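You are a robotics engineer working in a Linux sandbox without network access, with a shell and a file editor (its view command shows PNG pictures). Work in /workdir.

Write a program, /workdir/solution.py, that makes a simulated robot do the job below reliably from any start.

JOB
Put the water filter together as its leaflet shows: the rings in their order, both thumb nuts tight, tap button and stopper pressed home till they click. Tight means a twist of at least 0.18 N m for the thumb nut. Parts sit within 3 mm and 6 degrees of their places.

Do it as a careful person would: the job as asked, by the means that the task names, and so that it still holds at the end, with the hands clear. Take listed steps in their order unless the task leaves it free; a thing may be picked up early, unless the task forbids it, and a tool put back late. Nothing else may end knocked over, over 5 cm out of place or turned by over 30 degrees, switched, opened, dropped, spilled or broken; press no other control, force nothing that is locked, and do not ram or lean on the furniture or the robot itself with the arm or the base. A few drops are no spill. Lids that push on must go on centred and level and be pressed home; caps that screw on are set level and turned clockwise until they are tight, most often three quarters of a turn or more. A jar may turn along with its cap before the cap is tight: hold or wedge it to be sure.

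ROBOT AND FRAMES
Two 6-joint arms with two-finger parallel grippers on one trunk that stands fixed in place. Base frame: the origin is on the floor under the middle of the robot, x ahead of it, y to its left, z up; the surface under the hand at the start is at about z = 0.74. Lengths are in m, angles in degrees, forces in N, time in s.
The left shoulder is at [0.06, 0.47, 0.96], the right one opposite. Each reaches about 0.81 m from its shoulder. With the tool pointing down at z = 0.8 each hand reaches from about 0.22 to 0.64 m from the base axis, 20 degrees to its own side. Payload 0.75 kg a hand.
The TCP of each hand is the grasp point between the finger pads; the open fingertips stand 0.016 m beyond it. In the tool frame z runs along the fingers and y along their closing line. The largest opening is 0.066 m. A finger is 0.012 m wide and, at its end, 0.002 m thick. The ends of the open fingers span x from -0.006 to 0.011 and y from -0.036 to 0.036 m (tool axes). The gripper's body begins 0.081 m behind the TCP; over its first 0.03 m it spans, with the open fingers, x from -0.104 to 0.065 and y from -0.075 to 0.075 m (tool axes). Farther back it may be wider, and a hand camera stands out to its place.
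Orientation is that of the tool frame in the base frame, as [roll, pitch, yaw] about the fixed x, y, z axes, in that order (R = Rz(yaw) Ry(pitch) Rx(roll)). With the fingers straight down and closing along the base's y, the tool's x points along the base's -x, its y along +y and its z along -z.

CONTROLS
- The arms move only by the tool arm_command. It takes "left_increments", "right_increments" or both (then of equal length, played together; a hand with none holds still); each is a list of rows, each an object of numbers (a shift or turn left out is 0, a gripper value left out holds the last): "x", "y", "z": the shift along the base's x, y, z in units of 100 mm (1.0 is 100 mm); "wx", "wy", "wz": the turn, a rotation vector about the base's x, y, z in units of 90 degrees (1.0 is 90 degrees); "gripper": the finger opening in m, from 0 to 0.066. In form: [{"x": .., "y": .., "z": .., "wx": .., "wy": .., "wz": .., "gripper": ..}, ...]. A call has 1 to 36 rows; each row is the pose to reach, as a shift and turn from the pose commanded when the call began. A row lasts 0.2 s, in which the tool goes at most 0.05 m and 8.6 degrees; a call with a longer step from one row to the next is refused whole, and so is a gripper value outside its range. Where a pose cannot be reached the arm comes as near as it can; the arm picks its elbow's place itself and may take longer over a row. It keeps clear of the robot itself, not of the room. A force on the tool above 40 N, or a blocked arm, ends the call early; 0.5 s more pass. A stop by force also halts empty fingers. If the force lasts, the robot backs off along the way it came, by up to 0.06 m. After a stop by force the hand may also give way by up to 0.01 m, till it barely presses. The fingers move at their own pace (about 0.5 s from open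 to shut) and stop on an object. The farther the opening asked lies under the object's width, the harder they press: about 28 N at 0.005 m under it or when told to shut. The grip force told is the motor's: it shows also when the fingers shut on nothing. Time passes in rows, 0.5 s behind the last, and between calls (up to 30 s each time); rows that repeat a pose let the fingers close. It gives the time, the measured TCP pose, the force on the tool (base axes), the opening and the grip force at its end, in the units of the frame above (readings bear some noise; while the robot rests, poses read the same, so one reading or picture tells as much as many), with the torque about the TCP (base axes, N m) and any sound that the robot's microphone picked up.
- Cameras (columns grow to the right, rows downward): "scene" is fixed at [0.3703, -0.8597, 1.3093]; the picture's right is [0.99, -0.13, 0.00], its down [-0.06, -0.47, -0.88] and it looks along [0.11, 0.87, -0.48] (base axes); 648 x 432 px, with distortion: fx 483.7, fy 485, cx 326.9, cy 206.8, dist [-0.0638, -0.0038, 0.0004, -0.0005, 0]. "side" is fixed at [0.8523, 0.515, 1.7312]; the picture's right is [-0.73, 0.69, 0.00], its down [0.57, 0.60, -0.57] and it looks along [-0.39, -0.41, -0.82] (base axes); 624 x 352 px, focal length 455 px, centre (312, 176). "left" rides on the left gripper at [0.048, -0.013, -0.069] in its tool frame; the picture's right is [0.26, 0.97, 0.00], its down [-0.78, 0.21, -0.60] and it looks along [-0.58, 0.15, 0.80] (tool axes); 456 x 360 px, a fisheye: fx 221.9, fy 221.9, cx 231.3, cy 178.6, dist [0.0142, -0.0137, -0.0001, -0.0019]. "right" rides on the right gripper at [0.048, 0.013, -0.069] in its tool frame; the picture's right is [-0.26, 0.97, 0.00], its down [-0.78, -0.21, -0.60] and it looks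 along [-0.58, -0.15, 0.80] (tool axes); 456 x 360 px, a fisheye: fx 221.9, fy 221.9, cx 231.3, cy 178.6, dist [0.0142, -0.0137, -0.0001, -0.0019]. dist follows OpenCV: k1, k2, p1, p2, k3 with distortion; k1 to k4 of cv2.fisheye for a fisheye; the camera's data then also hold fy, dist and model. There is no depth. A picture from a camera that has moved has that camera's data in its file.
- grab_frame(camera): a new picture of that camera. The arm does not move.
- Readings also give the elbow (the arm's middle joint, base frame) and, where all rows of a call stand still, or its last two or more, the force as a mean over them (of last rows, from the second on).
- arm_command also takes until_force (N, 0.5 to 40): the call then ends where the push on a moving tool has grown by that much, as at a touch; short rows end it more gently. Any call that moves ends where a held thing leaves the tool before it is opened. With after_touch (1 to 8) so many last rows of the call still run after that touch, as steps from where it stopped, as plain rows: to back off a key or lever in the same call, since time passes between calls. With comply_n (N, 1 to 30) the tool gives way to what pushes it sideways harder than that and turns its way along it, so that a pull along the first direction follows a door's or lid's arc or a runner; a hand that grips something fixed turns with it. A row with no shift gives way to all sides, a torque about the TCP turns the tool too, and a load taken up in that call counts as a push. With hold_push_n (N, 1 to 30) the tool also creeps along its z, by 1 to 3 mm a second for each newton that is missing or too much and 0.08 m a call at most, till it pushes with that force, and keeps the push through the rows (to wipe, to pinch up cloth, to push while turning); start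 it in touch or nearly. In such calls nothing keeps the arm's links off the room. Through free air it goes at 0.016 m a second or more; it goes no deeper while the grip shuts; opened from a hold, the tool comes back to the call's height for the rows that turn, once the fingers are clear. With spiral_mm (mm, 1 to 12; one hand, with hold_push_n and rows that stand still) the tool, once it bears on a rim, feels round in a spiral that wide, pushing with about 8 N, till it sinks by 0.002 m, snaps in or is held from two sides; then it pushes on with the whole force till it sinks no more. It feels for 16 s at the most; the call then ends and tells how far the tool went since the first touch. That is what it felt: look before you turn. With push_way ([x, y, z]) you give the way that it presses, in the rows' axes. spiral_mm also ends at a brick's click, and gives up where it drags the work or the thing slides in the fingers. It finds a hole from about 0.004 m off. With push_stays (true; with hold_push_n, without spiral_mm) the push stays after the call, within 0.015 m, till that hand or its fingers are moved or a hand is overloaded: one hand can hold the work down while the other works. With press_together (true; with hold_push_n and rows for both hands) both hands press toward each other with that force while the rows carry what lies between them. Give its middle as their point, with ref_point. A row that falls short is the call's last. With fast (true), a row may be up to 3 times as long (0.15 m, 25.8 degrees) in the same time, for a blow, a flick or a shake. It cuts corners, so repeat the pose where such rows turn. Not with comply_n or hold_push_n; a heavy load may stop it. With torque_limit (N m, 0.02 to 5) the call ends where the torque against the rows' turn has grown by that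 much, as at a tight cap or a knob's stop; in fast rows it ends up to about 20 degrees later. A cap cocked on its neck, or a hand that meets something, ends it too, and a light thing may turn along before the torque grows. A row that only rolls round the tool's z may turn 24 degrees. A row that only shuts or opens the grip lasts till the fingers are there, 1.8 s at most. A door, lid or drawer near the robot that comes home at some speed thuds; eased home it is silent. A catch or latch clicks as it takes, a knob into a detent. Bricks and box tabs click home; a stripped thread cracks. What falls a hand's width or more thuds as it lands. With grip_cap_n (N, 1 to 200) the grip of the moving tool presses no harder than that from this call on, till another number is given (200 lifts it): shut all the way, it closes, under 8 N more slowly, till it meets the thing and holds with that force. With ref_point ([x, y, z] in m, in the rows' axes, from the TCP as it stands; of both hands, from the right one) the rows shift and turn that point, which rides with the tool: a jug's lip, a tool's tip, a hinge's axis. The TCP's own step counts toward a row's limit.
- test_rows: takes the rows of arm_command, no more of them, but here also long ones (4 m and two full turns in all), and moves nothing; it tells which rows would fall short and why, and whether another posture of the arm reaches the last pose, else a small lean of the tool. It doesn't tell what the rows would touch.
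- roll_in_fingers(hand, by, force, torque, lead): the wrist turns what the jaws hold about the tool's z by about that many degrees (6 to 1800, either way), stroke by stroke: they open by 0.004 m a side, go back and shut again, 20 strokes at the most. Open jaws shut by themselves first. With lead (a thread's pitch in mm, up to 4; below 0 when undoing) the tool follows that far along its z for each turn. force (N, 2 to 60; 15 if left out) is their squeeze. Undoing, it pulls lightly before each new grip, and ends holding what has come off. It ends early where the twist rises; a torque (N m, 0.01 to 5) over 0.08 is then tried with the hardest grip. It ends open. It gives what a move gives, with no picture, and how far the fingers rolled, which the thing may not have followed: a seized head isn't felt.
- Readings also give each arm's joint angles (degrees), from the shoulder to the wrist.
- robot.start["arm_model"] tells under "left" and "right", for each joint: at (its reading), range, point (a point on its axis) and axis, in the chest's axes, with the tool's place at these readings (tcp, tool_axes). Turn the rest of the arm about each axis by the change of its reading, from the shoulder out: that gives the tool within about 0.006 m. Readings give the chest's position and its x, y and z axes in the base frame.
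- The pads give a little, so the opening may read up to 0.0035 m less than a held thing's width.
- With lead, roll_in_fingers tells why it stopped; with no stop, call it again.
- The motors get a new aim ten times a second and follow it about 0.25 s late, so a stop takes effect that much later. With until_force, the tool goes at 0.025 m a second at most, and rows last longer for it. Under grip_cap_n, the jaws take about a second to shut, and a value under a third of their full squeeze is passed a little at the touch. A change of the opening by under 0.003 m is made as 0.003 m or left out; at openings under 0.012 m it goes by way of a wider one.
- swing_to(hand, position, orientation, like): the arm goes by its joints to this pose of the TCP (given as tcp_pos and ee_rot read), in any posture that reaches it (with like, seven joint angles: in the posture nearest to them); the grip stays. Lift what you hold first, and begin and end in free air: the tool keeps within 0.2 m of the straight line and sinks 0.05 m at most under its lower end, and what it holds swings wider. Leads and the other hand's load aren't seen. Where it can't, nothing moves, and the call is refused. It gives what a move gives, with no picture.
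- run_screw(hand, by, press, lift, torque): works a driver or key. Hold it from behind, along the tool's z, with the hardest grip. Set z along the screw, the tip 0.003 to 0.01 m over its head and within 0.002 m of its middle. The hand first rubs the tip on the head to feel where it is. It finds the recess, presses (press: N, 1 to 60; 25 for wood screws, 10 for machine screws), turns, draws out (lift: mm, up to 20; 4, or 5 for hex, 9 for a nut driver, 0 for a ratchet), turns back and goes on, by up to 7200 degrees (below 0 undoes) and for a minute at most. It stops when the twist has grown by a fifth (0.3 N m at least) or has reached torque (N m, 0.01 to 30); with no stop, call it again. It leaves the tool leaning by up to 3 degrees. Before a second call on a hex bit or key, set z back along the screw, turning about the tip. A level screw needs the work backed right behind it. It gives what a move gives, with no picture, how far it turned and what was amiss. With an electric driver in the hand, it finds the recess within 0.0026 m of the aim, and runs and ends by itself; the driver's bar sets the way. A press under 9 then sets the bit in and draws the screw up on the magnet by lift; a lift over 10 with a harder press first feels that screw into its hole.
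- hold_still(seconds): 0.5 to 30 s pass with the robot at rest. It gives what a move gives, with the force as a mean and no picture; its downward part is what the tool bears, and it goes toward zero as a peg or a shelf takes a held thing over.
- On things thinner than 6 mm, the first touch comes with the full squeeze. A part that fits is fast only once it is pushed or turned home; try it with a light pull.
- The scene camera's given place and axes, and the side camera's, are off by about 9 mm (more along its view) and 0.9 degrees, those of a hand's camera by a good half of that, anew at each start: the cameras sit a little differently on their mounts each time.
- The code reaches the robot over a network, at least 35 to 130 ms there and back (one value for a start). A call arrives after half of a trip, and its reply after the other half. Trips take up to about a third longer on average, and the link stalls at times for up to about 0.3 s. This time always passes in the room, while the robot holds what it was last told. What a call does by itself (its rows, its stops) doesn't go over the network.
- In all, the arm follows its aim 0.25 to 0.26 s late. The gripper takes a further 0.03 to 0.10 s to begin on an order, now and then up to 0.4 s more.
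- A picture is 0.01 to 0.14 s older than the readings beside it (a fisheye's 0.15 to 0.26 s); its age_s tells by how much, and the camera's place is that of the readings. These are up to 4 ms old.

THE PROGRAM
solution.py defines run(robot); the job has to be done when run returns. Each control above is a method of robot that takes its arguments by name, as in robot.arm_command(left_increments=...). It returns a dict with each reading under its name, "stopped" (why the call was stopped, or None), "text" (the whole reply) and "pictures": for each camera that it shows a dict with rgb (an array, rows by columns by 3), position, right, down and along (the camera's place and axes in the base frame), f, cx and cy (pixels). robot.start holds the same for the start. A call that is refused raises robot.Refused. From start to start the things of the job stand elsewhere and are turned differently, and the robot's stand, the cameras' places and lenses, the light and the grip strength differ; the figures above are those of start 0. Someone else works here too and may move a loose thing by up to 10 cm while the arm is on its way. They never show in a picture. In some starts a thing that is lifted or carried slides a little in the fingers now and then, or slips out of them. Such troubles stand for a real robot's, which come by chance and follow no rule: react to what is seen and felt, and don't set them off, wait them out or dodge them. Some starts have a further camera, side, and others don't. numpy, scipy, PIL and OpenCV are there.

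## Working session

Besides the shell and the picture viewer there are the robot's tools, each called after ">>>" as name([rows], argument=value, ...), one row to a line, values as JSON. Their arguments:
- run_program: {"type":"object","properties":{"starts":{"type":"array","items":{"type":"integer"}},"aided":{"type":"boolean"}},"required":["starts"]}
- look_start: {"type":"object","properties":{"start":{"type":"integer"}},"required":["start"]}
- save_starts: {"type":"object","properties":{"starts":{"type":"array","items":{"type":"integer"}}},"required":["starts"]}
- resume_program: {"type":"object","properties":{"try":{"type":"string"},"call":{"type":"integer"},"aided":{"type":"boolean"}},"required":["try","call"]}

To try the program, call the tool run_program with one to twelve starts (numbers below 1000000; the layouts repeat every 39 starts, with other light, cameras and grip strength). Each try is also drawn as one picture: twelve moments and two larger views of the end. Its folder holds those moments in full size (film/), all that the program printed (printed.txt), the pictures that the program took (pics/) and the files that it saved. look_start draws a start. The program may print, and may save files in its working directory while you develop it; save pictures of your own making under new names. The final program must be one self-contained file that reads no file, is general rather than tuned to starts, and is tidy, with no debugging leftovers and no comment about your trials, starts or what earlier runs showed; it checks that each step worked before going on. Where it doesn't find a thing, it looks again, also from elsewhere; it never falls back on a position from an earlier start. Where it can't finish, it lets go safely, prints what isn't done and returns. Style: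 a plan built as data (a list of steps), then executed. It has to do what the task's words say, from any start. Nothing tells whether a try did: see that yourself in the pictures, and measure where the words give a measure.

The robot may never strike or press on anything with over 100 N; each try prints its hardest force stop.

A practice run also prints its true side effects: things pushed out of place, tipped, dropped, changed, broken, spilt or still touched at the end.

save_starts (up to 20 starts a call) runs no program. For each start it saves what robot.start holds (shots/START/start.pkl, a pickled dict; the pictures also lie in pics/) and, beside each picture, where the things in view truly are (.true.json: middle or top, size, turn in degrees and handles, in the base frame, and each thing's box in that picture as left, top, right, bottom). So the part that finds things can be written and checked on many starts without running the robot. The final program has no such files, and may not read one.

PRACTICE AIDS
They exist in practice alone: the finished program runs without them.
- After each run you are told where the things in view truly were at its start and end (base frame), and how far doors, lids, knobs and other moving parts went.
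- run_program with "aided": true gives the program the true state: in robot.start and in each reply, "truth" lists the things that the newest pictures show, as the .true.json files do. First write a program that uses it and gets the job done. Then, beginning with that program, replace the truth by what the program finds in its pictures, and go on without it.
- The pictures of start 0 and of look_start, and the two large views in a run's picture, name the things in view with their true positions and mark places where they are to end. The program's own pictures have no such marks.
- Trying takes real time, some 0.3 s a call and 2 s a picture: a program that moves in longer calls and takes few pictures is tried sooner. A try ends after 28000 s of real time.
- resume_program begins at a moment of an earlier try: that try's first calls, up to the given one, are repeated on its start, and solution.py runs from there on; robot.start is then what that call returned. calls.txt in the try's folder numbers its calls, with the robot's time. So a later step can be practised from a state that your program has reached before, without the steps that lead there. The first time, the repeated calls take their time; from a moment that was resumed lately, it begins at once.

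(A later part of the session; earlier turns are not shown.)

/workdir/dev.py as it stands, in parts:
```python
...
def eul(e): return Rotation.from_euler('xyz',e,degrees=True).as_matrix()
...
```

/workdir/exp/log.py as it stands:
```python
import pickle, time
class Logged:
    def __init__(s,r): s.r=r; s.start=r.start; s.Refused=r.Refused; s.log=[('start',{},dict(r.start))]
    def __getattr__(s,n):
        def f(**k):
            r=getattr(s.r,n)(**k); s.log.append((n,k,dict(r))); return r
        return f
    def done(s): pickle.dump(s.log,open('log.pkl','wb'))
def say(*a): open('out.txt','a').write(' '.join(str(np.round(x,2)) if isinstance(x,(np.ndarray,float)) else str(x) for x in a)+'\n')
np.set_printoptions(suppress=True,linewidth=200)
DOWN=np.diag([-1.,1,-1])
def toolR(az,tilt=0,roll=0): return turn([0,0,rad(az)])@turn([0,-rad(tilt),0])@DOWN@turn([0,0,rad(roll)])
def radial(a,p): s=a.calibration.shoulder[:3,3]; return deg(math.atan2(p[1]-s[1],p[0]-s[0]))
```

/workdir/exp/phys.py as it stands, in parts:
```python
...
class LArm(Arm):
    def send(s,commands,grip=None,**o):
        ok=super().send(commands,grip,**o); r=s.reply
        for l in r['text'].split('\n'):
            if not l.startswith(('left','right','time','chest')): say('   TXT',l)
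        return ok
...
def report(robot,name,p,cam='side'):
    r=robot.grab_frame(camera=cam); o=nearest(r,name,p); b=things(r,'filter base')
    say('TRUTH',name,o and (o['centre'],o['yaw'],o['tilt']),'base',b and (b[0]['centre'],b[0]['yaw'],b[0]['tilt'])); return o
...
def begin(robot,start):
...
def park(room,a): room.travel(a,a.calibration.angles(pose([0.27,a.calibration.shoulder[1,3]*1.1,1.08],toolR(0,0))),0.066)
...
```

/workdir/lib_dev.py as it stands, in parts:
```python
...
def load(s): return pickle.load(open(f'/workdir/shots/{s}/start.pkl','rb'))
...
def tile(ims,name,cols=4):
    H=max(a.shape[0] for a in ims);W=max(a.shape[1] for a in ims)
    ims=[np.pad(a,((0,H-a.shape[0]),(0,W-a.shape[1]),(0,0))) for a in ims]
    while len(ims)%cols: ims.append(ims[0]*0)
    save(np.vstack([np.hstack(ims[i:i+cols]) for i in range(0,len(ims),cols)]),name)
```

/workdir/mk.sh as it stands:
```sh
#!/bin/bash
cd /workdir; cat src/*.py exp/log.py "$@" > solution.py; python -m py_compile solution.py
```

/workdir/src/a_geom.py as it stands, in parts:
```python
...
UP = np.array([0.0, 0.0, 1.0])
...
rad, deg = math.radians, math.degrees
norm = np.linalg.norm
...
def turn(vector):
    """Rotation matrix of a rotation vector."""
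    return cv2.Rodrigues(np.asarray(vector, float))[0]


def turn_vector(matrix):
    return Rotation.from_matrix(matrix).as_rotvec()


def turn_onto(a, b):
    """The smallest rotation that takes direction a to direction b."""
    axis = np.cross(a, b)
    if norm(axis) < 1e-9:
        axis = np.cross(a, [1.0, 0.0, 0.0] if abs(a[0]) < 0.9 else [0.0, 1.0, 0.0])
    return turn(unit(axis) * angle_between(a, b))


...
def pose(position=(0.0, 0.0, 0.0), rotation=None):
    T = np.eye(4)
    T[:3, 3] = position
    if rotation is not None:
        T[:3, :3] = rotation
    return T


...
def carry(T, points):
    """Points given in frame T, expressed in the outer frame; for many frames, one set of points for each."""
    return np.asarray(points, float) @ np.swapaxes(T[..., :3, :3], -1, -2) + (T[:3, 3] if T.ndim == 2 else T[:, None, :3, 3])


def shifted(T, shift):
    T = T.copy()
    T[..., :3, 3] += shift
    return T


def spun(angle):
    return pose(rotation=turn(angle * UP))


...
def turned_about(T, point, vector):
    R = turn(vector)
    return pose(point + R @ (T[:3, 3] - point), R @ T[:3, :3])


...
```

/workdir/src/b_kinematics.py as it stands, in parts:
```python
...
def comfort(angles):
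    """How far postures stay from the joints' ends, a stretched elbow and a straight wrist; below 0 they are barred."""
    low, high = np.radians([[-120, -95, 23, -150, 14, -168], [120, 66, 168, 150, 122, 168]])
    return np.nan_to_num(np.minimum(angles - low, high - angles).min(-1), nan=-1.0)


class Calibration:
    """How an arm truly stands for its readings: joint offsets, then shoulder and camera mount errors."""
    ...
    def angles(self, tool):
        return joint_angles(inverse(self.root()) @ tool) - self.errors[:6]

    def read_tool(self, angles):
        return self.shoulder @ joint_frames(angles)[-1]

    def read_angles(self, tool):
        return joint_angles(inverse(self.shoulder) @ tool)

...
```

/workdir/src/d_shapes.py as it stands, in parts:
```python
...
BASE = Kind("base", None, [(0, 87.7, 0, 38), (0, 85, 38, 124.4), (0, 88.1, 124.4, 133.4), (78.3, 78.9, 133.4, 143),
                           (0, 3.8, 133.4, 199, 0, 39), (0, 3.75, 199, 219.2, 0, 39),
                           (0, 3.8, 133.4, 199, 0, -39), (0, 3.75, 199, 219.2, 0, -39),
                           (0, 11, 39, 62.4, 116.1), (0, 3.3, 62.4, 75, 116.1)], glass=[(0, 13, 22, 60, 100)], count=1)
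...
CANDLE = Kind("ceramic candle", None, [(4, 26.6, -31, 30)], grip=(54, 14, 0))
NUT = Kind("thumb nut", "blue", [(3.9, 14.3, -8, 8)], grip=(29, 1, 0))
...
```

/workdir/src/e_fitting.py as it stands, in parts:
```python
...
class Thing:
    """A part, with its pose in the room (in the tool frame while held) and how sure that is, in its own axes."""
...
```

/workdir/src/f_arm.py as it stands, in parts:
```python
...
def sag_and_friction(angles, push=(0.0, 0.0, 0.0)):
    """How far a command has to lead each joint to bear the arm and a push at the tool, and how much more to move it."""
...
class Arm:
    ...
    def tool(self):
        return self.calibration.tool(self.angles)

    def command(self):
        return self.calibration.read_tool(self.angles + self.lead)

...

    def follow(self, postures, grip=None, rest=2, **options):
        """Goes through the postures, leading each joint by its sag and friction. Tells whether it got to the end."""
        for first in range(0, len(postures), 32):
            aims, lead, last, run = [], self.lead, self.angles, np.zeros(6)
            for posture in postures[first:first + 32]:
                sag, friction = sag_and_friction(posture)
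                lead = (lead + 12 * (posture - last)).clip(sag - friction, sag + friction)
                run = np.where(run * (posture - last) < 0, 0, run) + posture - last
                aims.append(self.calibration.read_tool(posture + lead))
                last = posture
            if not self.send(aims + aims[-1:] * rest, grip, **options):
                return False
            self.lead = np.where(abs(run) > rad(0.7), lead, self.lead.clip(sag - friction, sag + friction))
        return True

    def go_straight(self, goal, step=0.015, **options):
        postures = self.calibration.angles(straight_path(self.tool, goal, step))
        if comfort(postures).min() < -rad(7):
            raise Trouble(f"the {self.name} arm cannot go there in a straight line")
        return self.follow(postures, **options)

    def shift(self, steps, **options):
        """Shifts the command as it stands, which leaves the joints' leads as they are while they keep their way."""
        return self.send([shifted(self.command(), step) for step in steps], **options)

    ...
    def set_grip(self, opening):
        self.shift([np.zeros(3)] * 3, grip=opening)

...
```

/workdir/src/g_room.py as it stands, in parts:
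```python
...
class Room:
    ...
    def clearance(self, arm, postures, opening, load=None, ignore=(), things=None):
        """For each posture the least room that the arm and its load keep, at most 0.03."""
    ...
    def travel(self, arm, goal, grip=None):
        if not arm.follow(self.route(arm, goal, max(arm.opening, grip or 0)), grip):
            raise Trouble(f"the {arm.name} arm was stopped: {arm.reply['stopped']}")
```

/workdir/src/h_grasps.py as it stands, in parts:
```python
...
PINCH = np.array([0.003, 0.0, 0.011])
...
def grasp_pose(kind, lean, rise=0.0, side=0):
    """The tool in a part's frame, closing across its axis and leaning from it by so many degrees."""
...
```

```bash
cd /workdir; cat runs/024_start0/out.txt | cut -c1-260
```

```text
(0, 0) hover [-0.84  0.68  0.4 ] after [ -1.02   1.66 -11.29] [ 14.13 -11.21   3.48] 1.8
TRUTH thumb nut ([0.439, 0.133, 0.973], -106.0, 1) base ([0.418, 0.096, 0.861], -93.0, 0)
   up [-2.6   1.12 15.79]
(1, 0) hover [0.04 0.06 0.5 ] after [-0.19  0.37 -6.02] [ 12.35 -10.03   5.16] 1.8
TRUTH thumb nut ([0.44, 0.133, 0.978], -106.0, 2) base ([0.418, 0.096, 0.861], -93.0, 0)
   up [-1.58  0.73 10.99]
(-1, 0) hover [-0.9   0.08  4.59] after [-1.24  1.42 -8.4 ] [11.1  -8.86  4.12] 1.9
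TRUTH thumb nut ([0.439, 0.133, 0.976], -106.0, 1) base ([0.418, 0.096, 0.861], -93.0, 0)
   up [-2.22  1.8  12.  ]
(0, 1) hover [-0.58  0.23  3.08] after [ -1.19   1.7  -11.21] [10.79 -8.3   4.06] 1.9
TRUTH thumb nut ([0.439, 0.133, 0.973], -106.0, 1) base ([0.418, 0.096, 0.861], -93.0, 0)
   up [-2.02  1.51 14.19]
(0, -1) hover [-1.02 -1.82  1.28] after [-0.54 -2.21 -5.24] [11.18 -9.14  5.41] 1.8
TRUTH thumb nut ([0.44, 0.13, 0.979], -106.0, 2) base ([0.418, 0.096, 0.861], -93.0, 0)
   up [-3.21 -1.   10.17]
(2, 0) hover [1.36 0.15 5.5 ] after [ 1.16 -0.25 -5.21] [12.44 -9.66  4.55] 1.9
TRUTH thumb nut ([0.442, 0.131, 0.979], -106.0, 1) base ([0.418, 0.096, 0.861], -93.0, 0)
   up [-0.34  0.94  8.6 ]
(-2, 0) hover [-2.78  0.04  1.79] after [-2.94  0.05 -5.33] [ 12.62 -10.45   5.12] 1.8
TRUTH thumb nut ([0.438, 0.132, 0.979], -106.0, 1) base ([0.418, 0.096, 0.861], -93.0, 0)
   up [-4.42  1.26  7.18]
(0, 2) hover [-0.15  2.94  2.3 ] after [ -1.07   2.4  -12.81] [12.37 -9.7   3.45] 1.8
TRUTH thumb nut ([0.439, 0.134, 0.971], -107.0, 0) base ([0.418, 0.096, 0.861], -93.0, 0)
   up [-2.    4.08 11.62]
(0, -2) hover [-0.3  -1.73 -0.23] after [-0.49 -2.   -8.84] [ 12.7  -10.57   4.26] 1.9
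TRUTH thumb nut ([0.44, 0.13, 0.975], -107.0, 1) base ([0.414, 0.104, 0.861], -93.0, 0)
   up [-2.91 -2.27 11.86]
(3, 0) hover [ 2.82 -1.85  7.69] after [ 3.22 -1.96 -6.71] [ 6.99 -5.25  3.67] 1.9
TRUTH thumb nut ([0.443, 0.13, 0.976], -107.0, 1) base ([0.414, 0.104, 0.861], -93.0, 0)
   up [ 1.38 -1.61 11.5 ]
(-3, 0) hover [-2.82 -0.19  3.58] after [-3.   -0.35 -5.23] [11.59 -9.29  5.2 ] 1.8
TRUTH thumb nut ([0.437, 0.132, 0.979], -107.0, 1) base ([0.414, 0.104, 0.861], -93.0, 0)
   up [-5.43  0.63 10.27]
(0, 3) hover [0.25 4.04 1.61] after [ 0.38  3.75 -5.01] [10.48 -8.02  5.29] 1.9
TRUTH thumb nut ([0.441, 0.135, 0.979], -107.0, 1) base ([0.414, 0.104, 0.861], -93.0, 0)
   up [-0.87  4.92 10.01]
(0, -3) hover [ 0.83 -3.22  6.28] after [ 0.51 -3.41 -9.22] [ 9.19 -7.01  3.73] 1.8
TRUTH thumb nut ([0.441, 0.128, 0.975], -107.0, 1) base ([0.414, 0.104, 0.861], -93.0, 0)
   up [-0.51 -2.71 12.79]
```

View /workdir/runs/024_start0/film.png

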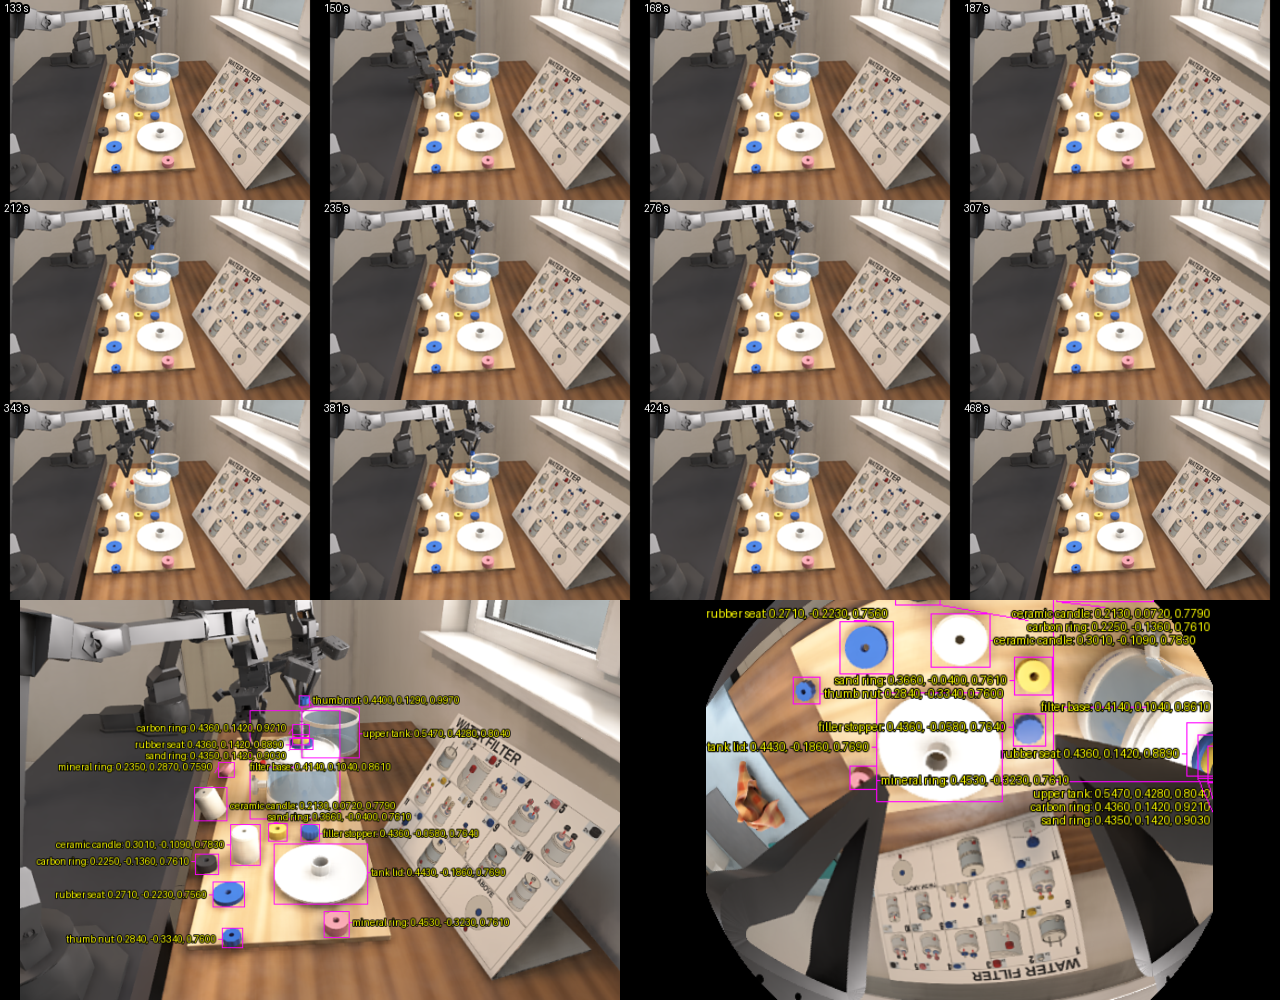

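```bash
cd /workdir; python - <<'E'
s=open('src/f_arm.py').read()
s=s.replace("def follow(self, postures, grip=None, rest=2, **options):","def follow(self, postures, grip=None, rest=2, push=(0.0, 0.0, 0.0), **options):")
s=s.replace("sag, friction = sag_and_friction(posture)\n","sag, friction = sag_and_friction(posture, push)\n")
open('src/f_arm.py','w').write(s)
E
cat > exp/e18.py <<'E'
def run(robot):
    robot,arms,room,B=begin(robot,0)
    try:
        a=arms['left']; rod=np.array([0.438,0.134,0.971]); pt=np.array([0,0,0.012]); LEAN=0
        def st(tag): say(tag,(carry(a.tool,pt)-rod)*1e3,'j6',deg(a.angles[5]),'lead6',deg(a.lead[5]),'F',a.reply.get('left_mean force') or a.reply['left_force'],'M',a.reply['left_moment'],'op',a.opening*1e3,a.reply['time'])
        def arc(by,step=7,**o):
            n=math.ceil(abs(by)/step); T=a.tool; c=carry(T,pt)
            return a.follow(a.calibration.angles(np.array([turned_about(T,c,-UP*rad(by)*(i+1)/n) for i in range(n)])),**o)
        def roll(by):
            n=math.ceil(abs(by)/23); C=a.command(); a.send([C@spun(rad(by)*(i+1)/n) for i in range(n)]+[C@spun(rad(by))])
        st('begin'); a.set_grip(0.04); a.lead=np.zeros(6); st('opened')
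        def align():
            R=a.tool[:3,:3]; R=turn_onto(R[:,2],-UP)@R; G=pose(rod-R@pt,R); a.go_straight(shifted(G,0.008*UP)); a.go_straight(G,0.004)
        align()
        for i in range(7):
            roll(-150-deg(a.angles[5])); align(); a.set_grip(0); st('closed')
            arc(298); st('turned'); o=report(robot,'thumb nut',rod[:2],'left'); rod=np.array(o['centre']); a.set_grip(0.04)
        roll(-150-deg(a.angles[5])); align(); a.set_grip(0); say('CALLS',len(robot.log))
        P=-14*UP
        for i in range(34):
            C=a.command()
            if i==0: arc(8,push=P)
            else: a.send([C@spun(rad(2*k)) for k in (1,2,3,4,4,4)])
            st('step'); report(robot,'thumb nut',rod[:2],'left')
    finally: robot.done()
E
./mk.sh exp/phys.py exp/e18.py
```

```text
(no output)
```

>>> resume_program(try="runs/015_start0", call=228, aided=true)

```text
start 0: the program ran to its end; ended at 448 s after 133 calls; force stops 0; side effects: wf nut0 is still touched; picture: runs/025_start0/film.png
truly, at the start (base frame, m): filter base middle [0.417, 0.096, 0.861], turned -93.0 degrees; rubber seat middle [0.262, 0.379, 0.756], turned 15.0 degrees; mineral ring middle [0.235, 0.287, 0.759], turned 17.0 degrees; upper tank middle [0.547, 0.428, 0.804], turned -121.0 degrees; carbon ring middle [0.443, 0.241, 0.761], turned -71.0 degrees; ceramic candle middle [0.234, 0.073, 0.783], turned 157.0 degrees; rubber seat middle [0.271, -0.223, 0.756], turned -120.0 degrees; mineral ring middle [0.453, -0.323, 0.761], turned -106.0 degrees; carbon ring middle [0.224, -0.136, 0.761], turned 73.0 degrees; sand ring middle [0.356, 0.396, 0.761], turned 104.0 degrees; sand ring middle [0.366, -0.04, 0.761], turned -144.0 degrees; ceramic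 candle middle [0.301, -0.109, 0.783], turned -176.0 degrees; tank lid middle [0.443, -0.186, 0.769], turned -93.0 degrees; thumb nut middle [0.403, 0.515, 0.76], turned -81.0 degrees; thumb nut middle [0.284, -0.334, 0.76], turned -125.0 degrees; filler stopper middle [0.435, -0.058, 0.764], turned -111.0 degrees
truly, at the end (base frame, m): filter base middle [0.406, 0.102, 0.862], turned -93.0 degrees; rubber seat middle [0.427, 0.14, 0.89], turned -1.0 degrees; mineral ring middle [0.235, 0.287, 0.759], turned 16.0 degrees; upper tank middle [0.547, 0.428, 0.804], turned -121.0 degrees; ceramic candle middle [0.426, 0.14, 0.925], turned 177.0 degrees; rubber seat middle [0.271, -0.223, 0.756], turned -120.0 degrees; mineral ring middle [0.453, -0.323, 0.761], turned -106.0 degrees; carbon ring middle [0.224, -0.136, 0.761], turned 73.0 degrees; sand ring middle [0.366, -0.04, 0.761], turned -144.0 degrees; ceramic candle middle [0.301, -0.109, 0.783], turned -176.0 degrees; tank lid middle [0.443, -0.186, 0.769], turned -93.0 degrees; thumb nut middle [0.427, 0.141, 0.964], turned 124.0 degrees; thumb nut middle [0.284, -0.334, 0.76], turned -125.0 degrees; filler stopper middle [0.435, -0.058, 0.764], turned -111.0 degrees; tap button middle [0.343, 0.308, 0.761], turned -48.0 degrees; water filter board middle [0.397, 0.097, 0.746], turned -93.0 degrees
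```

```bash
cd /workdir; sed -e 's/TRUTH thumb nut/   /' runs/025_start0/out.txt | awk '{printf "%s", $0; if ($0 ~ /base|TXT|CALLS|closed|opened|begin/) printf "\n"}' | sed -e 's/ base / /; s/  */ /g' | cut -c1-220
```

```text
begin [ 0.84 0.25 -1.17] j6 2.26 lead6 0.0 F [-2.04, 3.77, 4.55] M [0.26, -0.26, 0.11] op 28.5 229.5
opened [-2.27 -2.44 -3.79] j6 2.26 lead6 0.0 F [0.59, 0.27, 3.82] M [0.06, 0.04, -0.04] op 40.5 231.0
closed [0.76 0.55 2.04] j6 -150.29 lead6 0.18 F [3.04, -3.73, 0.37] M [-0.12, -0.15, 0.09] op 27.1 240.7
turned [0.64 2.24 1.06] j6 147.44 lead6 0.27 F [5.16, -3.98, -4.39] M [-0.18, -0.18, 0.13] op 26.8 251.3 ([0.438, 0.136, 0.97], -68.0, 0) ([0.417, 0.097, 0.861], -92.0, 0)
closed [ 0.37 -1.6 0.62] j6 -148.85 lead6 0.01 F [3.18, -3.61, 5.96] M [0.19, 0.01, 0.03] op 28.3 260.7
turned [ 0.99 1.95 -0.23] j6 148.72 lead6 0.27 F [10.68, -8.33, -1.34] M [-0.08, -0.04, 0.13] op 28.1 271.3 ([0.437, 0.138, 0.969], -2.0, 0) ([0.416, 0.099, 0.861], -91.0, 0)
closed [ 0.32 -0.6 -0.05] j6 -149.35 lead6 0.22 F [3.8, -3.27, 5.83] M [0.19, 0.12, 0.05] op 26.4 280.8
turned [ 3.3 1.69 -1.02] j6 148.83 lead6 0.27 F [12.93, -7.68, -0.01] M [-0.07, 0.1, 0.13] op 26.4 291.5 ([0.439, 0.139, 0.968], 60.0, 0) ([0.418, 0.101, 0.862], -92.0, 0)
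closed [ 0.03 -0.44 -0.75] j6 -148.64 lead6 -0.28 F [1.86, -1.8, 4.39] M [0.19, 0.05, -0.04] op 27.4 301.4
turned [-0.8 2.53 -1.53] j6 149.31 lead6 0.27 F [-3.92, 4.18, -8.75] M [-0.06, -0.17, 0.14] op 26.8 312.1 ([0.436, 0.142, 0.968], 142.0, 0) ([0.416, 0.103, 0.862], -91.0, 0)
closed [ 0.61 -0. 2.97] j6 -149.21 lead6 -0.22 F [7.06, -6.16, 0.8] M [0.08, -0.03, -0.04] op 27.4 321.6
turned [0.95 0.46 2.48] j6 148.64 lead6 0.27 F [10.12, -6.52, 0.4] M [-0.15, 0.19, 0.08] op 27.1 332.3 ([0.436, 0.142, 0.966], -158.0, 0) ([0.416, 0.103, 0.861], -91.0, 0)
closed [ 1.52 -2.32 3.03] j6 -148.84 lead6 0.19 F [9.69, -9.4, 2.9] M [0.12, 0.28, 0.1] op 28.1 342.0
turned [-2.43 -0.37 1.91] j6 148.32 lead6 0.27 F [9.51, -5.66, -1.01] M [-0.41, -0.05, 0.12] op 27.9 352.7 ([0.43, 0.142, 0.966], -97.0, 0) ([0.412, 0.102, 0.862], -88.0, 0)
closed [ 0.18 -0.29 0.94] j6 -148.2 lead6 -0.15 F [10.42, -9.01, 0.66] M [0.08, 0.15, -0.08] op 26.6 361.9
turned [ 1.2 1.03 -0.04] j6 149.82 lead6 0.27 F [8.87, -5.79, 0.09] M [-0.31, -0.03, 0.1] op 26.6 372.6 ([0.43, 0.143, 0.964], -33.0, 0) ([0.411, 0.103, 0.861], -88.0, 0)
CALLS 66
step [-0.07 0.31 0.17] j6 -141.8 lead6 0.27 F [-5.95, 4.78, 8.29] M [0.02, -0.05, 0.12] op 28.2 383.5 ([0.43, 0.143, 0.964], -41.0, 0) ([0.411, 0.103, 0.861], -88.0, 0)
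step [-0.07 0.31 0.07] j6 -133.51 lead6 -0.02 F [-0.62, 0.66, 11.2] M [0.14, 0.14, 0.15] op 28.2 385.4 ([0.43, 0.143, 0.964], -49.0, 0) ([0.411, 0.103, 0.861], -88.0, 0)
step [0.03 0.21 0.07] j6 -125.51 lead6 -0.02 F [-0.41, 0.31, 11.51] M [0.1, 0.05, 0.13] op 28.2 387.4 ([0.43, 0.143, 0.964], -57.0, 0) ([0.411, 0.103, 0.861], -88.0, 0)
step [0.04 0.22 0.07] j6 -117.54 lead6 0.01 F [2.94, -2.49, 12.38] M [0.12, 0.1, 0.13] op 28.2 389.4 ([0.43, 0.143, 0.964], -65.0, 0) ([0.411, 0.103, 0.861], -88.0, 0)
step [ 0.03 0.22 -0.03] j6 -109.53 lead6 -0.0 F [-2.27, 2.15, 9.3] M [0.07, 0.08, 0.1] op 28.2 391.4 ([0.43, 0.143, 0.964], -73.0, 0) ([0.411, 0.103, 0.861], -88.0, 0)
step [ 0.02 0.24 -0.03] j6 -101.54 lead6 0.01 F [-0.88, 0.8, 11.15] M [0.13, 0.13, 0.12] op 28.2 393.3 ([0.43, 0.143, 0.964], -81.0, 0) ([0.411, 0.103, 0.861], -88.0, 0)
step [ 0.14 0.23 -0.13] j6 -93.46 lead6 -0.07 F [-2.39, 2.3, 9.42] M [-0.03, -0.04, 0.13] op 28.2 395.3 ([0.43, 0.143, 0.964], -89.0, 0) ([0.411, 0.103, 0.861], -88.0, 0)
step [ 0.13 0.12 -0.13] j6 -85.63 lead6 0.1 F [-6.04, 6.05, 7.23] M [-0.2, -0.14, 0.11] op 28.2 397.2 ([0.43, 0.143, 0.964], -97.0, 0) ([0.411, 0.103, 0.861], -88.0, 0)
step [ 0.14 0.14 -0.13] j6 -77.38 lead6 -0.15 F [-2.3, 2.21, 9.16] M [0.09, 0.04, 0.1] op 28.2 399.1 ([0.43, 0.143, 0.964], -106.0, 0) ([0.411, 0.103, 0.861], -88.0, 0)
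step [ 0.14 0.14 -0.23] j6 -69.58 lead6 0.05 F [-2.64, 2.26, 9.27] M [-0.07, 0.01, 0.14] op 28.2 401.1 ([0.43, 0.143, 0.964], -113.0, 0) ([0.411, 0.103, 0.861], -88.0, 0)
step [ 0.23 0.14 -0.23] j6 -61.47 lead6 -0.06 F [-2.06, 1.75, 9.1] M [0.02, 0.03, 0.08] op 28.2 403.0 ([0.43, 0.143, 0.964], -121.0, 0) ([0.411, 0.103, 0.861], -88.0, 0)
step [ 0.13 0.14 -0.23] j6 -53.66 lead6 0.13 F [-4.6, 3.7, 7.24] M [0.03, -0.05, 0.13] op 28.2 405.0 ([0.43, 0.143, 0.964], -129.0, 0) ([0.412, 0.103, 0.861], -88.0, 0)
step [ 0.04 0.25 -0.13] j6 -45.28 lead6 -0.25 F [-7.49, 6.22, 6.87] M [0.03, -0.08, 0.13] op 28.2 406.9 ([0.43, 0.143, 0.964], -138.0, 0) ([0.412, 0.103, 0.861], -88.0, 0)
step [ 0.05 0.24 -0.13] j6 -37.39 lead6 -0.14 F [-2.51, 2.07, 9.04] M [0.07, 0.08, 0.14] op 28.2 408.9 ([0.43, 0.143, 0.964], -146.0, 0) ([0.412, 0.103, 0.861], -88.0, 0)
step [ 0.05 0.24 -0.13] j6 -29.59 lead6 0.06 F [-0.65, 0.77, 11.44] M [0.18, 0.22, 0.17] op 28.2 410.8 ([0.43, 0.143, 0.964], -154.0, 0) ([0.412, 0.103, 0.861], -88.0, 0)
step [ 0.06 0.25 -0.22] j6 -21.32 lead6 -0.21 F [0.57, -0.41, 11.94] M [0.19, 0.16, 0.13] op 28.1 412.8 ([0.43, 0.143, 0.964], -162.0, 0) ([0.412, 0.103, 0.861], -88.0, 0)
step [ 0.05 0.14 -0.23] j6 -13.5 lead6 -0.03 F [3.91, -3.3, 12.52] M [0.17, 0.16, 0.13] op 28.1 414.7 ([0.43, 0.143, 0.964], -170.0, 0) ([0.412, 0.103, 0.861], -88.0, 0)
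step [ 0.06 0.15 -0.33] j6 -5.42 lead6 -0.11 F [-2.52, 2.21, 9.54] M [-0.05, 0.06, 0.17] op 28.1 416.7 ([0.43, 0.143, 0.964], -178.0, 0) ([0.412, 0.103, 0.861], -88.0, 0)
step [ 0.06 0.15 -0.32] j6 2.47 lead6 -0.0 F [0.1, -0.37, 12.08] M [0.16, 0.1, 0.17] op 28.1 418.6 ([0.43, 0.143, 0.964], 174.0, 0) ([0.412, 0.103, 0.861], -88.0, 0)
step [ 0.06 0.15 -0.42] j6 10.27 lead6 0.2 F [-2.37, 1.26, 9.34] M [-0.01, 0.0, 0.15] op 28.1 420.6 ([0.43, 0.143, 0.964], 166.0, 0) ([0.412, 0.103, 0.861], -88.0, 0)
step [ 0.06 0.15 -0.43] j6 18.47 lead6 -0.0 F [-1.99, 1.36, 9.38] M [0.04, 0.06, 0.21] op 28.1 422.6 ([0.43, 0.143, 0.964], 158.0, 0) ([0.412, 0.103, 0.861], -88.0, 0)
step [ 0.18 0.15 -0.42] j6 26.15 lead6 0.32 F [-2.03, 1.44, 9.21] M [0.07, -0.01, 0.33] op 28.1 424.8 ([0.43, 0.143, 0.964], 150.0, 0) ([0.412, 0.103, 0.861], -88.0, 0)
step [ 0.17 0.15 -0.52] j6 34.07 lead6 0.4 F [4.85, -4.73, 11.73] M [0.14, 0.08, 0.35] op 28.1 426.7 ([0.43, 0.143, 0.964], 143.0, 0) ([0.412, 0.103, 0.861], -88.0, 0)
step [ 0.19 0.05 -0.53] j6 42.05 lead6 0.42 F [-1.18, -0.29, 10.09] M [0.15, -0.04, 0.44] op 28.1 428.7 ([0.43, 0.143, 0.964], 135.0, 0) ([0.412, 0.103, 0.861], -88.0, 0)
step [ 0.07 -0.16 -0.93] j6 49.76 lead6 0.71 F [-0.17, -0.11, 10.14] M [0.1, 0.12, 0.45] op 28.3 430.6 ([0.43, 0.143, 0.964], 131.0, 0) ([0.412, 0.103, 0.861], -88.0, 0)
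step [ 0.35 -0.36 -1.63] j6 58.19 lead6 0.28 F [-4.8, 3.54, 6.69] M [0.0, -0.03, 0.35] op 28.5 432.6 ([0.43, 0.143, 0.964], 131.0, 0) ([0.412, 0.103, 0.861], -88.0, 0)
step [ 0.24 -0.44 -2.03] j6 66.37 lead6 0.1 F [-4.11, 3.33, 6.86] M [0.0, -0.02, 0.2] op 27.9 434.5 ([0.43, 0.143, 0.964], 131.0, 0) ([0.412, 0.103, 0.861], -88.0, 0)
step [ 0.43 -0.22 -2.42] j6 74.68 lead6 -0.21 F [0.82, -0.95, 9.17] M [0.21, -0.02, 0.19] op 26.6 436.5 ([0.43, 0.143, 0.964], 131.0, 0) ([0.412, 0.103, 0.861], -88.0, 0)
step [ 0.23 -0.12 -3.02] j6 81.39 lead6 1.07 F [1.29, -2.03, 9.04] M [0.14, 0.17, 0.61] op 26.6 438.5 ([0.43, 0.143, 0.964], 130.0, 0) ([0.412, 0.103, 0.861], -88.0, 0)
step [ 0.9 1.05 -3.02] j6 90.12 lead6 0.35 F [1.5, -1.94, 9.44] M [0.15, 0.0, 0.49] op 27.4 440.4 ([0.43, 0.143, 0.964], 129.0, 0) ([0.412, 0.103, 0.861], -88.0, 0)
step [ 2.43 2.26 -3.11] j6 97.88 lead6 0.59 F [0.33, -0.41, 7.76] M [0.21, -0.03, 0.48] op 28.1 442.4 ([0.43, 0.143, 0.964], 129.0, 0) ([0.412, 0.103, 0.861], -88.0, 0)
step [ 4.39 2.72 -3.21] j6 106.02 lead6 0.45 F [3.0, -1.31, 6.82] M [-0.04, 0.02, 0.36] op 27.3 444.4 ([0.43, 0.143, 0.964], 128.0, 0) ([0.412, 0.103, 0.861], -88.0, 0)
step [ 6.15 3. -3.01] j6 114.2 lead6 0.26 F [-0.92, 1.96, 3.8] M [0.1, 0.01, 0.29] op 26.1 446.3 ([0.43, 0.143, 0.964], 128.0, 0) ([0.411, 0.103, 0.862], -89.0, 0)
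step [ 4.63 0.24 -2.84] j6 122.4 lead6 0.07 F [3.79, -3.0, 6.19] M [0.13, -0.01, 0.19] op 25.8 448.2 ([0.427, 0.141, 0.964], 124.0, 0) ([0.406, 0.102, 0.862], -93.0, 0)
```

```bash
cd /workdir; cat > exp/e19.py <<'E'
def sweeps(room,a,nut,leans,things):
    best=None
    for lean in leans:
        G=grasp_pose(NUT,lean,0.002); az=np.radians(np.arange(0,720,4)); tools=np.array([nut@spun(-x)@G for x in az]); q=a.calibration.angles(tools)
        ok=np.tile((room.clearance(a,q[:90],0.04,things=things)>0.002)&(comfort(q[:90])>rad(4)),2); ok[1:]&=np.nan_to_num(abs(np.diff(q,axis=0)).max(1),nan=9)<rad(13)
        run=0
        for i,o in enumerate(ok):
            run=run+1 if o else 0
            if best is None or run>best[0]: best=(run,lean,az[i-run+1:i+1],G)
    say('sweep',best[0]*4,best[1],np.degrees(best[2][[0,-1]])); return best[2],best[3]
def run(robot):
    robot,arms,room,B=begin(robot,0)
    try:
        a=arms['left']; rod=np.array([0.438,0.134,0.971]); pt=PINCH
        def st(tag): say(tag,(carry(a.tool,pt)-rod-0.003*UP)*1e3,'F',np.array(a.reply.get('left_mean force') or a.reply['left_force']).round(0),'M',a.reply['left_moment'],'op',a.opening*1e3,a.reply['time'])
        a.set_grip(0.04); a.lead=np.zeros(6); a.go_straight(shifted(a.tool,0.05*UP)); park(room,arms['right'])
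        room.things=[Thing(BASE,B),Thing(CANDLE,pose([0.438,0.134,0.925]))]
        az,G=sweeps(room,a,pose(rod-0.007*UP),[48],room.things); az=az[-26:]
        def tools(az): return np.array([pose(rod)@spun(-x)@G for x in az])
        room.travel(a,a.calibration.angles(shifted(tools(az)[0],0.04*UP))); a.go_straight(tools(az)[0],0.006)
        for i in range(27):
            st('open'); a.set_grip(0)
            ok=a.follow(a.calibration.angles(tools(az[1:])),push=-10*UP*(i>15),torque_limit=0.2); st('turned'); o=report(robot,'thumb nut',rod[:2],'left'); rod=np.array(o['centre'])
            a.shift([np.zeros(3)]*3,grip=0.04); a.lead=a.lead if i<=15 and ok else sag_and_friction(a.angles)[0]
            now=min(range(len(az)),key=lambda k:norm(turn_vector(tools(az)[k][:3,:3].T@a.tool[:3,:3])))
            a.follow(a.calibration.angles(tools(az[now::-1])))
    finally: robot.done()
E
./mk.sh exp/phys.py exp/e19.py
```

```text
(no output)
```

>>> resume_program(try="runs/015_start0", call=228, aided=true)

```text
start 0: the program crashed; ended at 366 s after 41 calls; force stops 0; side effects: none; picture: runs/026_start0/film.png
truly, at the start (base frame, m): filter base middle [0.417, 0.096, 0.861], turned -93.0 degrees; rubber seat middle [0.262, 0.379, 0.756], turned 15.0 degrees; mineral ring middle [0.235, 0.287, 0.759], turned 17.0 degrees; upper tank middle [0.547, 0.428, 0.804], turned -121.0 degrees; carbon ring middle [0.443, 0.241, 0.761], turned -71.0 degrees; ceramic candle middle [0.234, 0.073, 0.783], turned 157.0 degrees; rubber seat middle [0.271, -0.223, 0.756], turned -120.0 degrees; mineral ring middle [0.453, -0.323, 0.761], turned -106.0 degrees; carbon ring middle [0.224, -0.136, 0.761], turned 73.0 degrees; sand ring middle [0.356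, 0.396, 0.761], turned 104.0 degrees; sand ring middle [0.366, -0.04, 0.761], turned -144.0 degrees; ceramic candle middle [0.301, -0.109, 0.783], turned -176.0 degrees; tank lid middle [0.443, -0.186, 0.769], turned -93.0 degrees; thumb nut middle [0.403, 0.515, 0.76], turned -81.0 degrees; thumb nut middle [0.284, -0.334, 0.76], turned -125.0 degrees; filler stopper middle [0.435, -0.058, 0.764], turned -111.0 degrees
truly, at the end (base frame, m): filter base middle [0.432, 0.121, 0.861], turned -103.0 degrees; rubber seat middle [0.46, 0.155, 0.889], turned -12.0 degrees; mineral ring middle [0.235, 0.287, 0.759], turned 16.0 degrees; upper tank middle [0.547, 0.428, 0.804], turned -121.0 degrees; ceramic candle middle [0.459, 0.154, 0.925], turned 168.0 degrees; rubber seat middle [0.271, -0.223, 0.756], turned -120.0 degrees; mineral ring middle [0.453, -0.323, 0.761], turned -106.0 degrees; carbon ring middle [0.225, -0.136, 0.761], turned 73.0 degrees; sand ring middle [0.366, -0.04, 0.761], turned -144.0 degrees; ceramic candle middle [0.301, -0.109, 0.783], turned -176.0 degrees; tank lid middle [0.443, -0.186, 0.769], turned -93.0 degrees; thumb nut middle [0.46, 0.155, 0.969], turned -40.0 degrees; thumb nut middle [0.284, -0.334, 0.76], turned -125.0 degrees; filler stopper middle [0.436, -0.058, 0.764], turned -111.0 degrees; tap button middle [0.343, 0.308, 0.761], turned -48.0 degrees; water filter board middle [0.397, 0.097, 0.746], turned -93.0 degrees
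  r = _umath_linalg.det(a, signature=signature)
Traceback (most recent call last):
  File "solution.py", line 993, in run
    a.follow(a.calibration.angles(tools(az[now::-1])))
    ~~~~~~~~^^^^^^^^^^^^^^^^^^^^^^^^^^^^^^^^^^^^^^^^^^
  File "solution.py", line 695, in follow
    if not self.send(aims + aims[-1:] * rest, grip, **options):
           ~~~~~~~~~^^^^^^^^^^^^^^^^^^^^^^^^^^^^^^^^^^^^^^^^^^
  File "solution.py", line 921, in send
    ok=super().send(commands,grip,**o); r=s.reply
  File "solution.py", line 676, in send
    values = np.r_[(T[:3, 3] - start[:3, 3]) / 0.1, turn_vector(T[:3, :3] @ start[:3, :3].T) / (math.pi / 2)]
                                                    ~~~~~~~~~~~^^^^^^^^^^^^^^^^^^^^^^^^^^^^^
  File "solution.py", line 28, in turn_vector
    return Rotation.from_matrix(matrix).as_rotvec()
           ~~~~~~~~~~~~~~~~~~~~^^^^^^^^
  File "scipy/spatial/transform/_rotation.pyx", line 1159, in scipy.spatial.transform._rotation.Rotation.from_matrix
numpy.linalg.LinAlgError: SVD did not converge
```

```bash
cd /workdir; sed -e 's/TRUTH thumb nut/   /; s/(left hand).*//' runs/026_start0/out.txt | awk '{printf "%s ", $0; if ($0 ~ /base|CALLS|sweep/) printf "\n"}' | sed -e 's/ base / /; s/  */ /g' | cut -c1-260
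```

```text
sweep 100 48 [ 56. 152.] 
open [ 0.93 2. -0.79] F [ 1. -1. 4.] M [0.05, 0.12, -0.15] op 40.5 243.4 turned [ 2.16 1.75 -1.22] F [-19. 9. -4.] M [0.0, -0.03, 0.04] op 26.8 254.3 ([0.438, 0.134, 0.971], 138.0, 0) ([0.417, 0.096, 0.862], -93.0, 0) 
open [0.11 1.27 1.31] F [10. -5. -2.] M [0.03, 0.08, -0.14] op 39.8 261.9 turned [1.88 1.73 0.67] F [-18. 10. 0.] M [0.0, -0.13, 0.03] op 26.7 272.0 ([0.439, 0.135, 0.971], 48.0, 0) ([0.418, 0.097, 0.861], -93.0, 0) 
open [-2.61 -1.01 -1.4 ] F [10. -5. -2.] M [-0.01, 0.08, -0.11] op 39.8 279.6 turned [ 3.97 2.57 -1.4 ] F [-18. 11. -0.] M [-0.28, -0.46, 0.07] op 26.8 289.3 ([0.443, 0.137, 0.971], -42.0, 0) ([0.42, 0.1, 0.862], -95.0, 0) 
open [-3.38 -2.97 1.92] F [10. -5. -2.] M [0.03, 0.09, -0.13] op 39.8 296.9 turned [0.4 2.65 1.71] F [-18. 11. 0.] M [-0.05, -0.02, 0.01] op 26.6 308.5 ([0.445, 0.14, 0.97], -131.0, 0) ([0.422, 0.103, 0.861], -95.0, 0) 
open [-0.08 -3.69 -0.84] F [10. -5. -2.] M [0.01, 0.1, -0.17] op 39.6 316.0 turned [ 2.14 3.44 -0.68] F [-18. 11. 0.] M [-0.07, -0.35, 0.01] op 26.6 327.6 ([0.45, 0.144, 0.97], 138.0, 0) ([0.425, 0.109, 0.862], -97.0, 0) 
open [-2.18 -3.51 0.62] F [10. -5. -2.] M [0.01, 0.13, -0.13] op 39.6 335.6 turned [2.11 4.57 0.21] F [-15. 9. 0.] M [-0.06, -0.24, 0.06] op 26.7 346.5 ([0.455, 0.15, 0.97], 47.0, 0) ([0.429, 0.115, 0.861], -100.0, 0) 
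open [-2.95 -3.89 -1.18] F [10. -5. -2.] M [0.01, 0.11, -0.18] op 39.8 354.1 turned [ 4.23 3.33 -1.03] F [-7. 5. -0.] M [-0.05, -0.2, 0.11] op 26.6 364.6 ([0.46, 0.155, 0.969], -41.0, 0) ([0.432, 0.121, 0.861], -103.0, 0) 
```

```bash
cd /workdir; cat > /tmp/a.py <<'E'
exec(open('dev.py').read())
import sys
run=sys.argv[1]; h='left'
log=pickle.load(open(run+'/log.pkl','rb'))
cal=Calibration([0.06,0.47,0.96],np.eye(4)); C=None; t=0
for n,k,r in log[int(sys.argv[2]):int(sys.argv[3])]:
    if 'left_tcp_pos' not in r: continue
    T=pose(r[h+'_tcp_pos'],eul(r[h+'_ee_rot'])); q=cal.read_angles(T); sag,fr=sag_and_friction(q)
    if h+'_increments' in k:
        row=k[h+'_increments'][-1]; d=np.array([row.get(a,0) for a in ('x','y','z')])*.1; w=np.array([row.get(a,0) for a in ('wx','wy','wz')])*math.pi/2
        C=cal.read_tool(q+sag) if C is None else pose(C[:3,3]+d,turn(w)@C[:3,:3])
        print(len(k[h+'_increments']),row.get('gripper',''),'dt %.1f'%(r['time']-t),'q',np.degrees(q).round(1),'lead-sag',np.degrees(cal.read_angles(C)-q-sag).round(2),np.array(r.get(h+'_mean force') or r[h+'_force']).round(0))
    t=r['time']
print(np.degrees(fr))
E
python /tmp/a.py runs/026_start0 6 32
```

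```text
13  dt 241.0 q [-36.    2.7 106.3 -33.4  28.3  45.6] lead-sag [-0.  0. -0.  0.  0. -0.] [ 8. -8.  1.]
9  dt 2.4 q [-35.    5.6 111.3 -44.7  22.4  58. ] lead-sag [-0.38  1.16 -0.32  1.23  0.01 -1.38] [ 1. -1.  4.]
3 0.0 dt 1.5 q [-35.1   5.6 111.3 -44.8  22.3  58.2] lead-sag [-0.31  1.16 -0.37  1.3   0.04 -1.55] [-1. -1.  4.]
26  dt 9.4 q [-26.6  53.5  31.4 -44.8 118.1 113. ] lead-sag [-0.81  2.63 -4.01 -0.59  1.45 -1.57] [-19.   9.  -4.]
3 0.04 dt 1.6 q [-26.7  53.7  30.9 -45.1 118.5 112.9] lead-sag [-0.78  2.42 -3.5  -0.32  0.99 -1.49] [-19.   9.  -3.]
27  dt 6.0 q [-35.    5.4 111.1 -44.7  22.7  58. ] lead-sag [-0.95  0.09 -0.42  1.46  0.08 -1.7 ] [10. -5. -2.]
3 0.0 dt 1.5 q [-35.    5.4 111.3 -44.9  22.5  58.1] lead-sag [-0.96  0.16 -0.59  1.65  0.33 -1.77] [10. -6. -0.]
26  dt 8.6 q [-26.7  53.5  30.9 -44.9 118.4 113.2] lead-sag [-1.23  2.88 -4.11 -0.56  1.33 -1.76] [-18.  10.   0.]
3 0.04 dt 1.6 q [-27.   53.6  31.1 -44.8 118.2 113.1] lead-sag [-0.93  2.85 -4.3  -0.65  1.5  -1.74] [ 3. -1.  2.]
27  dt 6.0 q [-35.4   5.6 111.5 -45.   22.3  58.4] lead-sag [-0.85  0.24 -0.7   0.98  0.35 -1.37] [10. -5. -2.]
3 0.0 dt 1.4 q [-35.1   5.5 111.5 -44.9  22.2  58.1] lead-sag [-1.11  0.29 -0.75  0.85  0.41 -1.08] [ 8. -3. -1.]
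26  dt 8.3 q [-26.5  55.3  27.9 -45.2 119.8 112.1] lead-sag [-1.38  2.95 -4.77 -1.05  1.47 -2.35] [-18.  11.  -0.]
3 0.04 dt 1.5 q [-27.   55.7  26.8 -45.7 120.4 111.7] lead-sag [-0.85  2.57 -3.61 -0.58  0.94 -1.94] [-10.   6.  -1.]
27  dt 6.1 q [-35.1   5.7 110.8 -44.8  22.6  57.7] lead-sag [-0.98  0.17 -0.65  1.69  0.28 -1.92] [10. -5. -2.]
3 0.0 dt 1.4 q [-34.7   5.5 111.  -44.7  22.3  57.4] lead-sag [-1.35  0.36 -0.85  1.57  0.55 -1.59] [ 9. -3. -0.]
26  dt 10.2 q [-26.3  55.3  27.4 -45.3 120.4 112.2] lead-sag [-1.23  4.38 -6.98 -1.34  1.91 -3.02] [-18.  11.   0.]
3 0.04 dt 1.4 q [-26.4  55.6  27.2 -45.5 120.2 112.3] lead-sag [-1.1   4.   -6.76 -1.11  2.1  -3.1 ] [-19.  10.  -2.]
27  dt 6.1 q [-34.3   6.5 110.5 -46.5  22.7  60.4] lead-sag [-0.96  0.1  -0.47  2.04  0.22 -2.3 ] [10. -5. -2.]
3 0.0 dt 1.4 q [-34.2   6.4 110.6 -45.4  22.4  59.4] lead-sag [-1.06  0.24 -0.56  0.98  0.43 -1.32] [ 9. -5. -0.]
26  dt 10.2 q [-25.8  55.3  27.9 -44.8 120.  112.9] lead-sag [-1.35  3.16 -4.86 -0.87  1.45 -2.19] [-18.  11.   0.]
3 0.04 dt 2.0 q [-26.2  55.6  27.4 -45.2 120.2 112.5] lead-sag [-0.85  2.88 -4.44 -0.49  1.28 -1.77] [-19.  10.  -3.]
[0.26 0.82 0.37 0.1  0.08 0.27]
```

```bash
cd /workdir; cat > exp/e20.py <<'E'
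def run(robot):
    robot,arms,room,B=begin(robot,0)
    try:
        a=arms['left']; park(room,arms['right']); room.things=[]; S={}
        def go(postures,rest=2):
            for f in range(0,len(postures),32):
                aims=[]
                for q in postures[f:f+32]:
                    sag,fr=sag_and_friction(q); S['lead']=(S['lead']+12*(q-S['last'])).clip(sag-fr,sag+fr); S['last']=q; aims.append(a.calibration.read_tool(q+S['lead']))
                a.lead=a.calibration.read_angles(S['aim'])-a.angles; a.send(aims+aims[-1:]*rest); S['aim']=aims[-1]
        for rod,lean,half in (([0.52,0.06,1.05],42,52),([0.58,0.03,1.05],60,40)):
            rod=np.array(rod); G=grasp_pose(NUT,lean,0.002); mid=-rad(radial(a,rod))
            def tools(az): return np.array([pose(rod)@spun(-mid-rad(x))@G for x in az])
            room.travel(a,a.calibration.angles(tools([-half])[0])); S.update(lead=a.lead,last=a.angles,aim=a.command())
            def st(tag,x): T=tools([x])[0]; say(tag,x,(carry(a.tool,PINCH)-carry(T,PINCH))*1e3,np.degrees(turn_vector(a.tool[:3,:3]@T[:3,:3].T)),'dq',np.degrees(a.angles-a.calibration.angles(T)),np.degrees(a.angles).round(0) if tag=='piece' else '')
            for step in (4,4,2):
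                for s in (1,-1): go(a.calibration.angles(tools(s*np.arange(-half+step,half+1,step)))); st(f'whole{step}',s*half)
            for s in (1,-1):
                for x in np.array_split(s*np.arange(-half+4,half+1,4),5): go(a.calibration.angles(tools(x))); st('piece',x[-1])
    finally: robot.done()
E
./mk.sh exp/phys.py exp/e20.py
```

```text
(no output)
```

>>> run_program(starts=[0], aided=true)

```text
start 0: the program ran to its end; ended at 140 s after 40 calls; force stops 0; side effects: none; picture: runs/027_start0/film.png
truly, at the start (base frame, m): filter base middle [0.417, 0.096, 0.861], turned -93.0 degrees; rubber seat middle [0.262, 0.379, 0.756], turned 15.0 degrees; mineral ring middle [0.235, 0.287, 0.759], turned 17.0 degrees; upper tank middle [0.547, 0.428, 0.804], turned -121.0 degrees; carbon ring middle [0.443, 0.241, 0.761], turned -71.0 degrees; ceramic candle middle [0.234, 0.073, 0.783], turned 157.0 degrees; rubber seat middle [0.271, -0.223, 0.756], turned -120.0 degrees; mineral ring middle [0.453, -0.323, 0.761], turned -106.0 degrees; carbon ring middle [0.224, -0.136, 0.761], turned 73.0 degrees; sand ring middle [0.356, 0.396, 0.761], turned 104.0 degrees; sand ring middle [0.366, -0.04, 0.761], turned -144.0 degrees; ceramic candle middle [0.301, -0.109, 0.783], turned -176.0 degrees; tank lid middle [0.443, -0.186, 0.769], turned -93.0 degrees; thumb nut middle [0.403, 0.515, 0.76], turned -81.0 degrees; thumb nut middle [0.284, -0.334, 0.76], turned -125.0 degrees; filler stopper middle [0.435, -0.058, 0.764], turned -111.0 degrees
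truly, at the end (base frame, m): filter base middle [0.417, 0.096, 0.861], turned -93.0 degrees; rubber seat middle [0.262, 0.379, 0.756], turned 15.0 degrees; mineral ring middle [0.235, 0.287, 0.759], turned 17.0 degrees; upper tank middle [0.547, 0.428, 0.804], turned -121.0 degrees; carbon ring middle [0.443, 0.241, 0.761], turned -71.0 degrees; ceramic candle middle [0.234, 0.073, 0.783], turned 157.0 degrees; rubber seat middle [0.271, -0.223, 0.756], turned -120.0 degrees; mineral ring middle [0.453, -0.323, 0.761], turned -106.0 degrees; carbon ring middle [0.224, -0.136, 0.761], turned 73.0 degrees; sand ring middle [0.356, 0.396, 0.761], turned 104.0 degrees; sand ring middle [0.366, -0.04, 0.761], turned -144.0 degrees; ceramic candle middle [0.301, -0.109, 0.783], turned -176.0 degrees; tank lid middle [0.443, -0.186, 0.769], turned -93.0 degrees; thumb nut middle [0.403, 0.515, 0.76], turned -81.0 degrees; thumb nut middle [0.284, -0.334, 0.76], turned -125.0 degrees; filler stopper middle [0.435, -0.058, 0.764], turned -111.0 degrees
```

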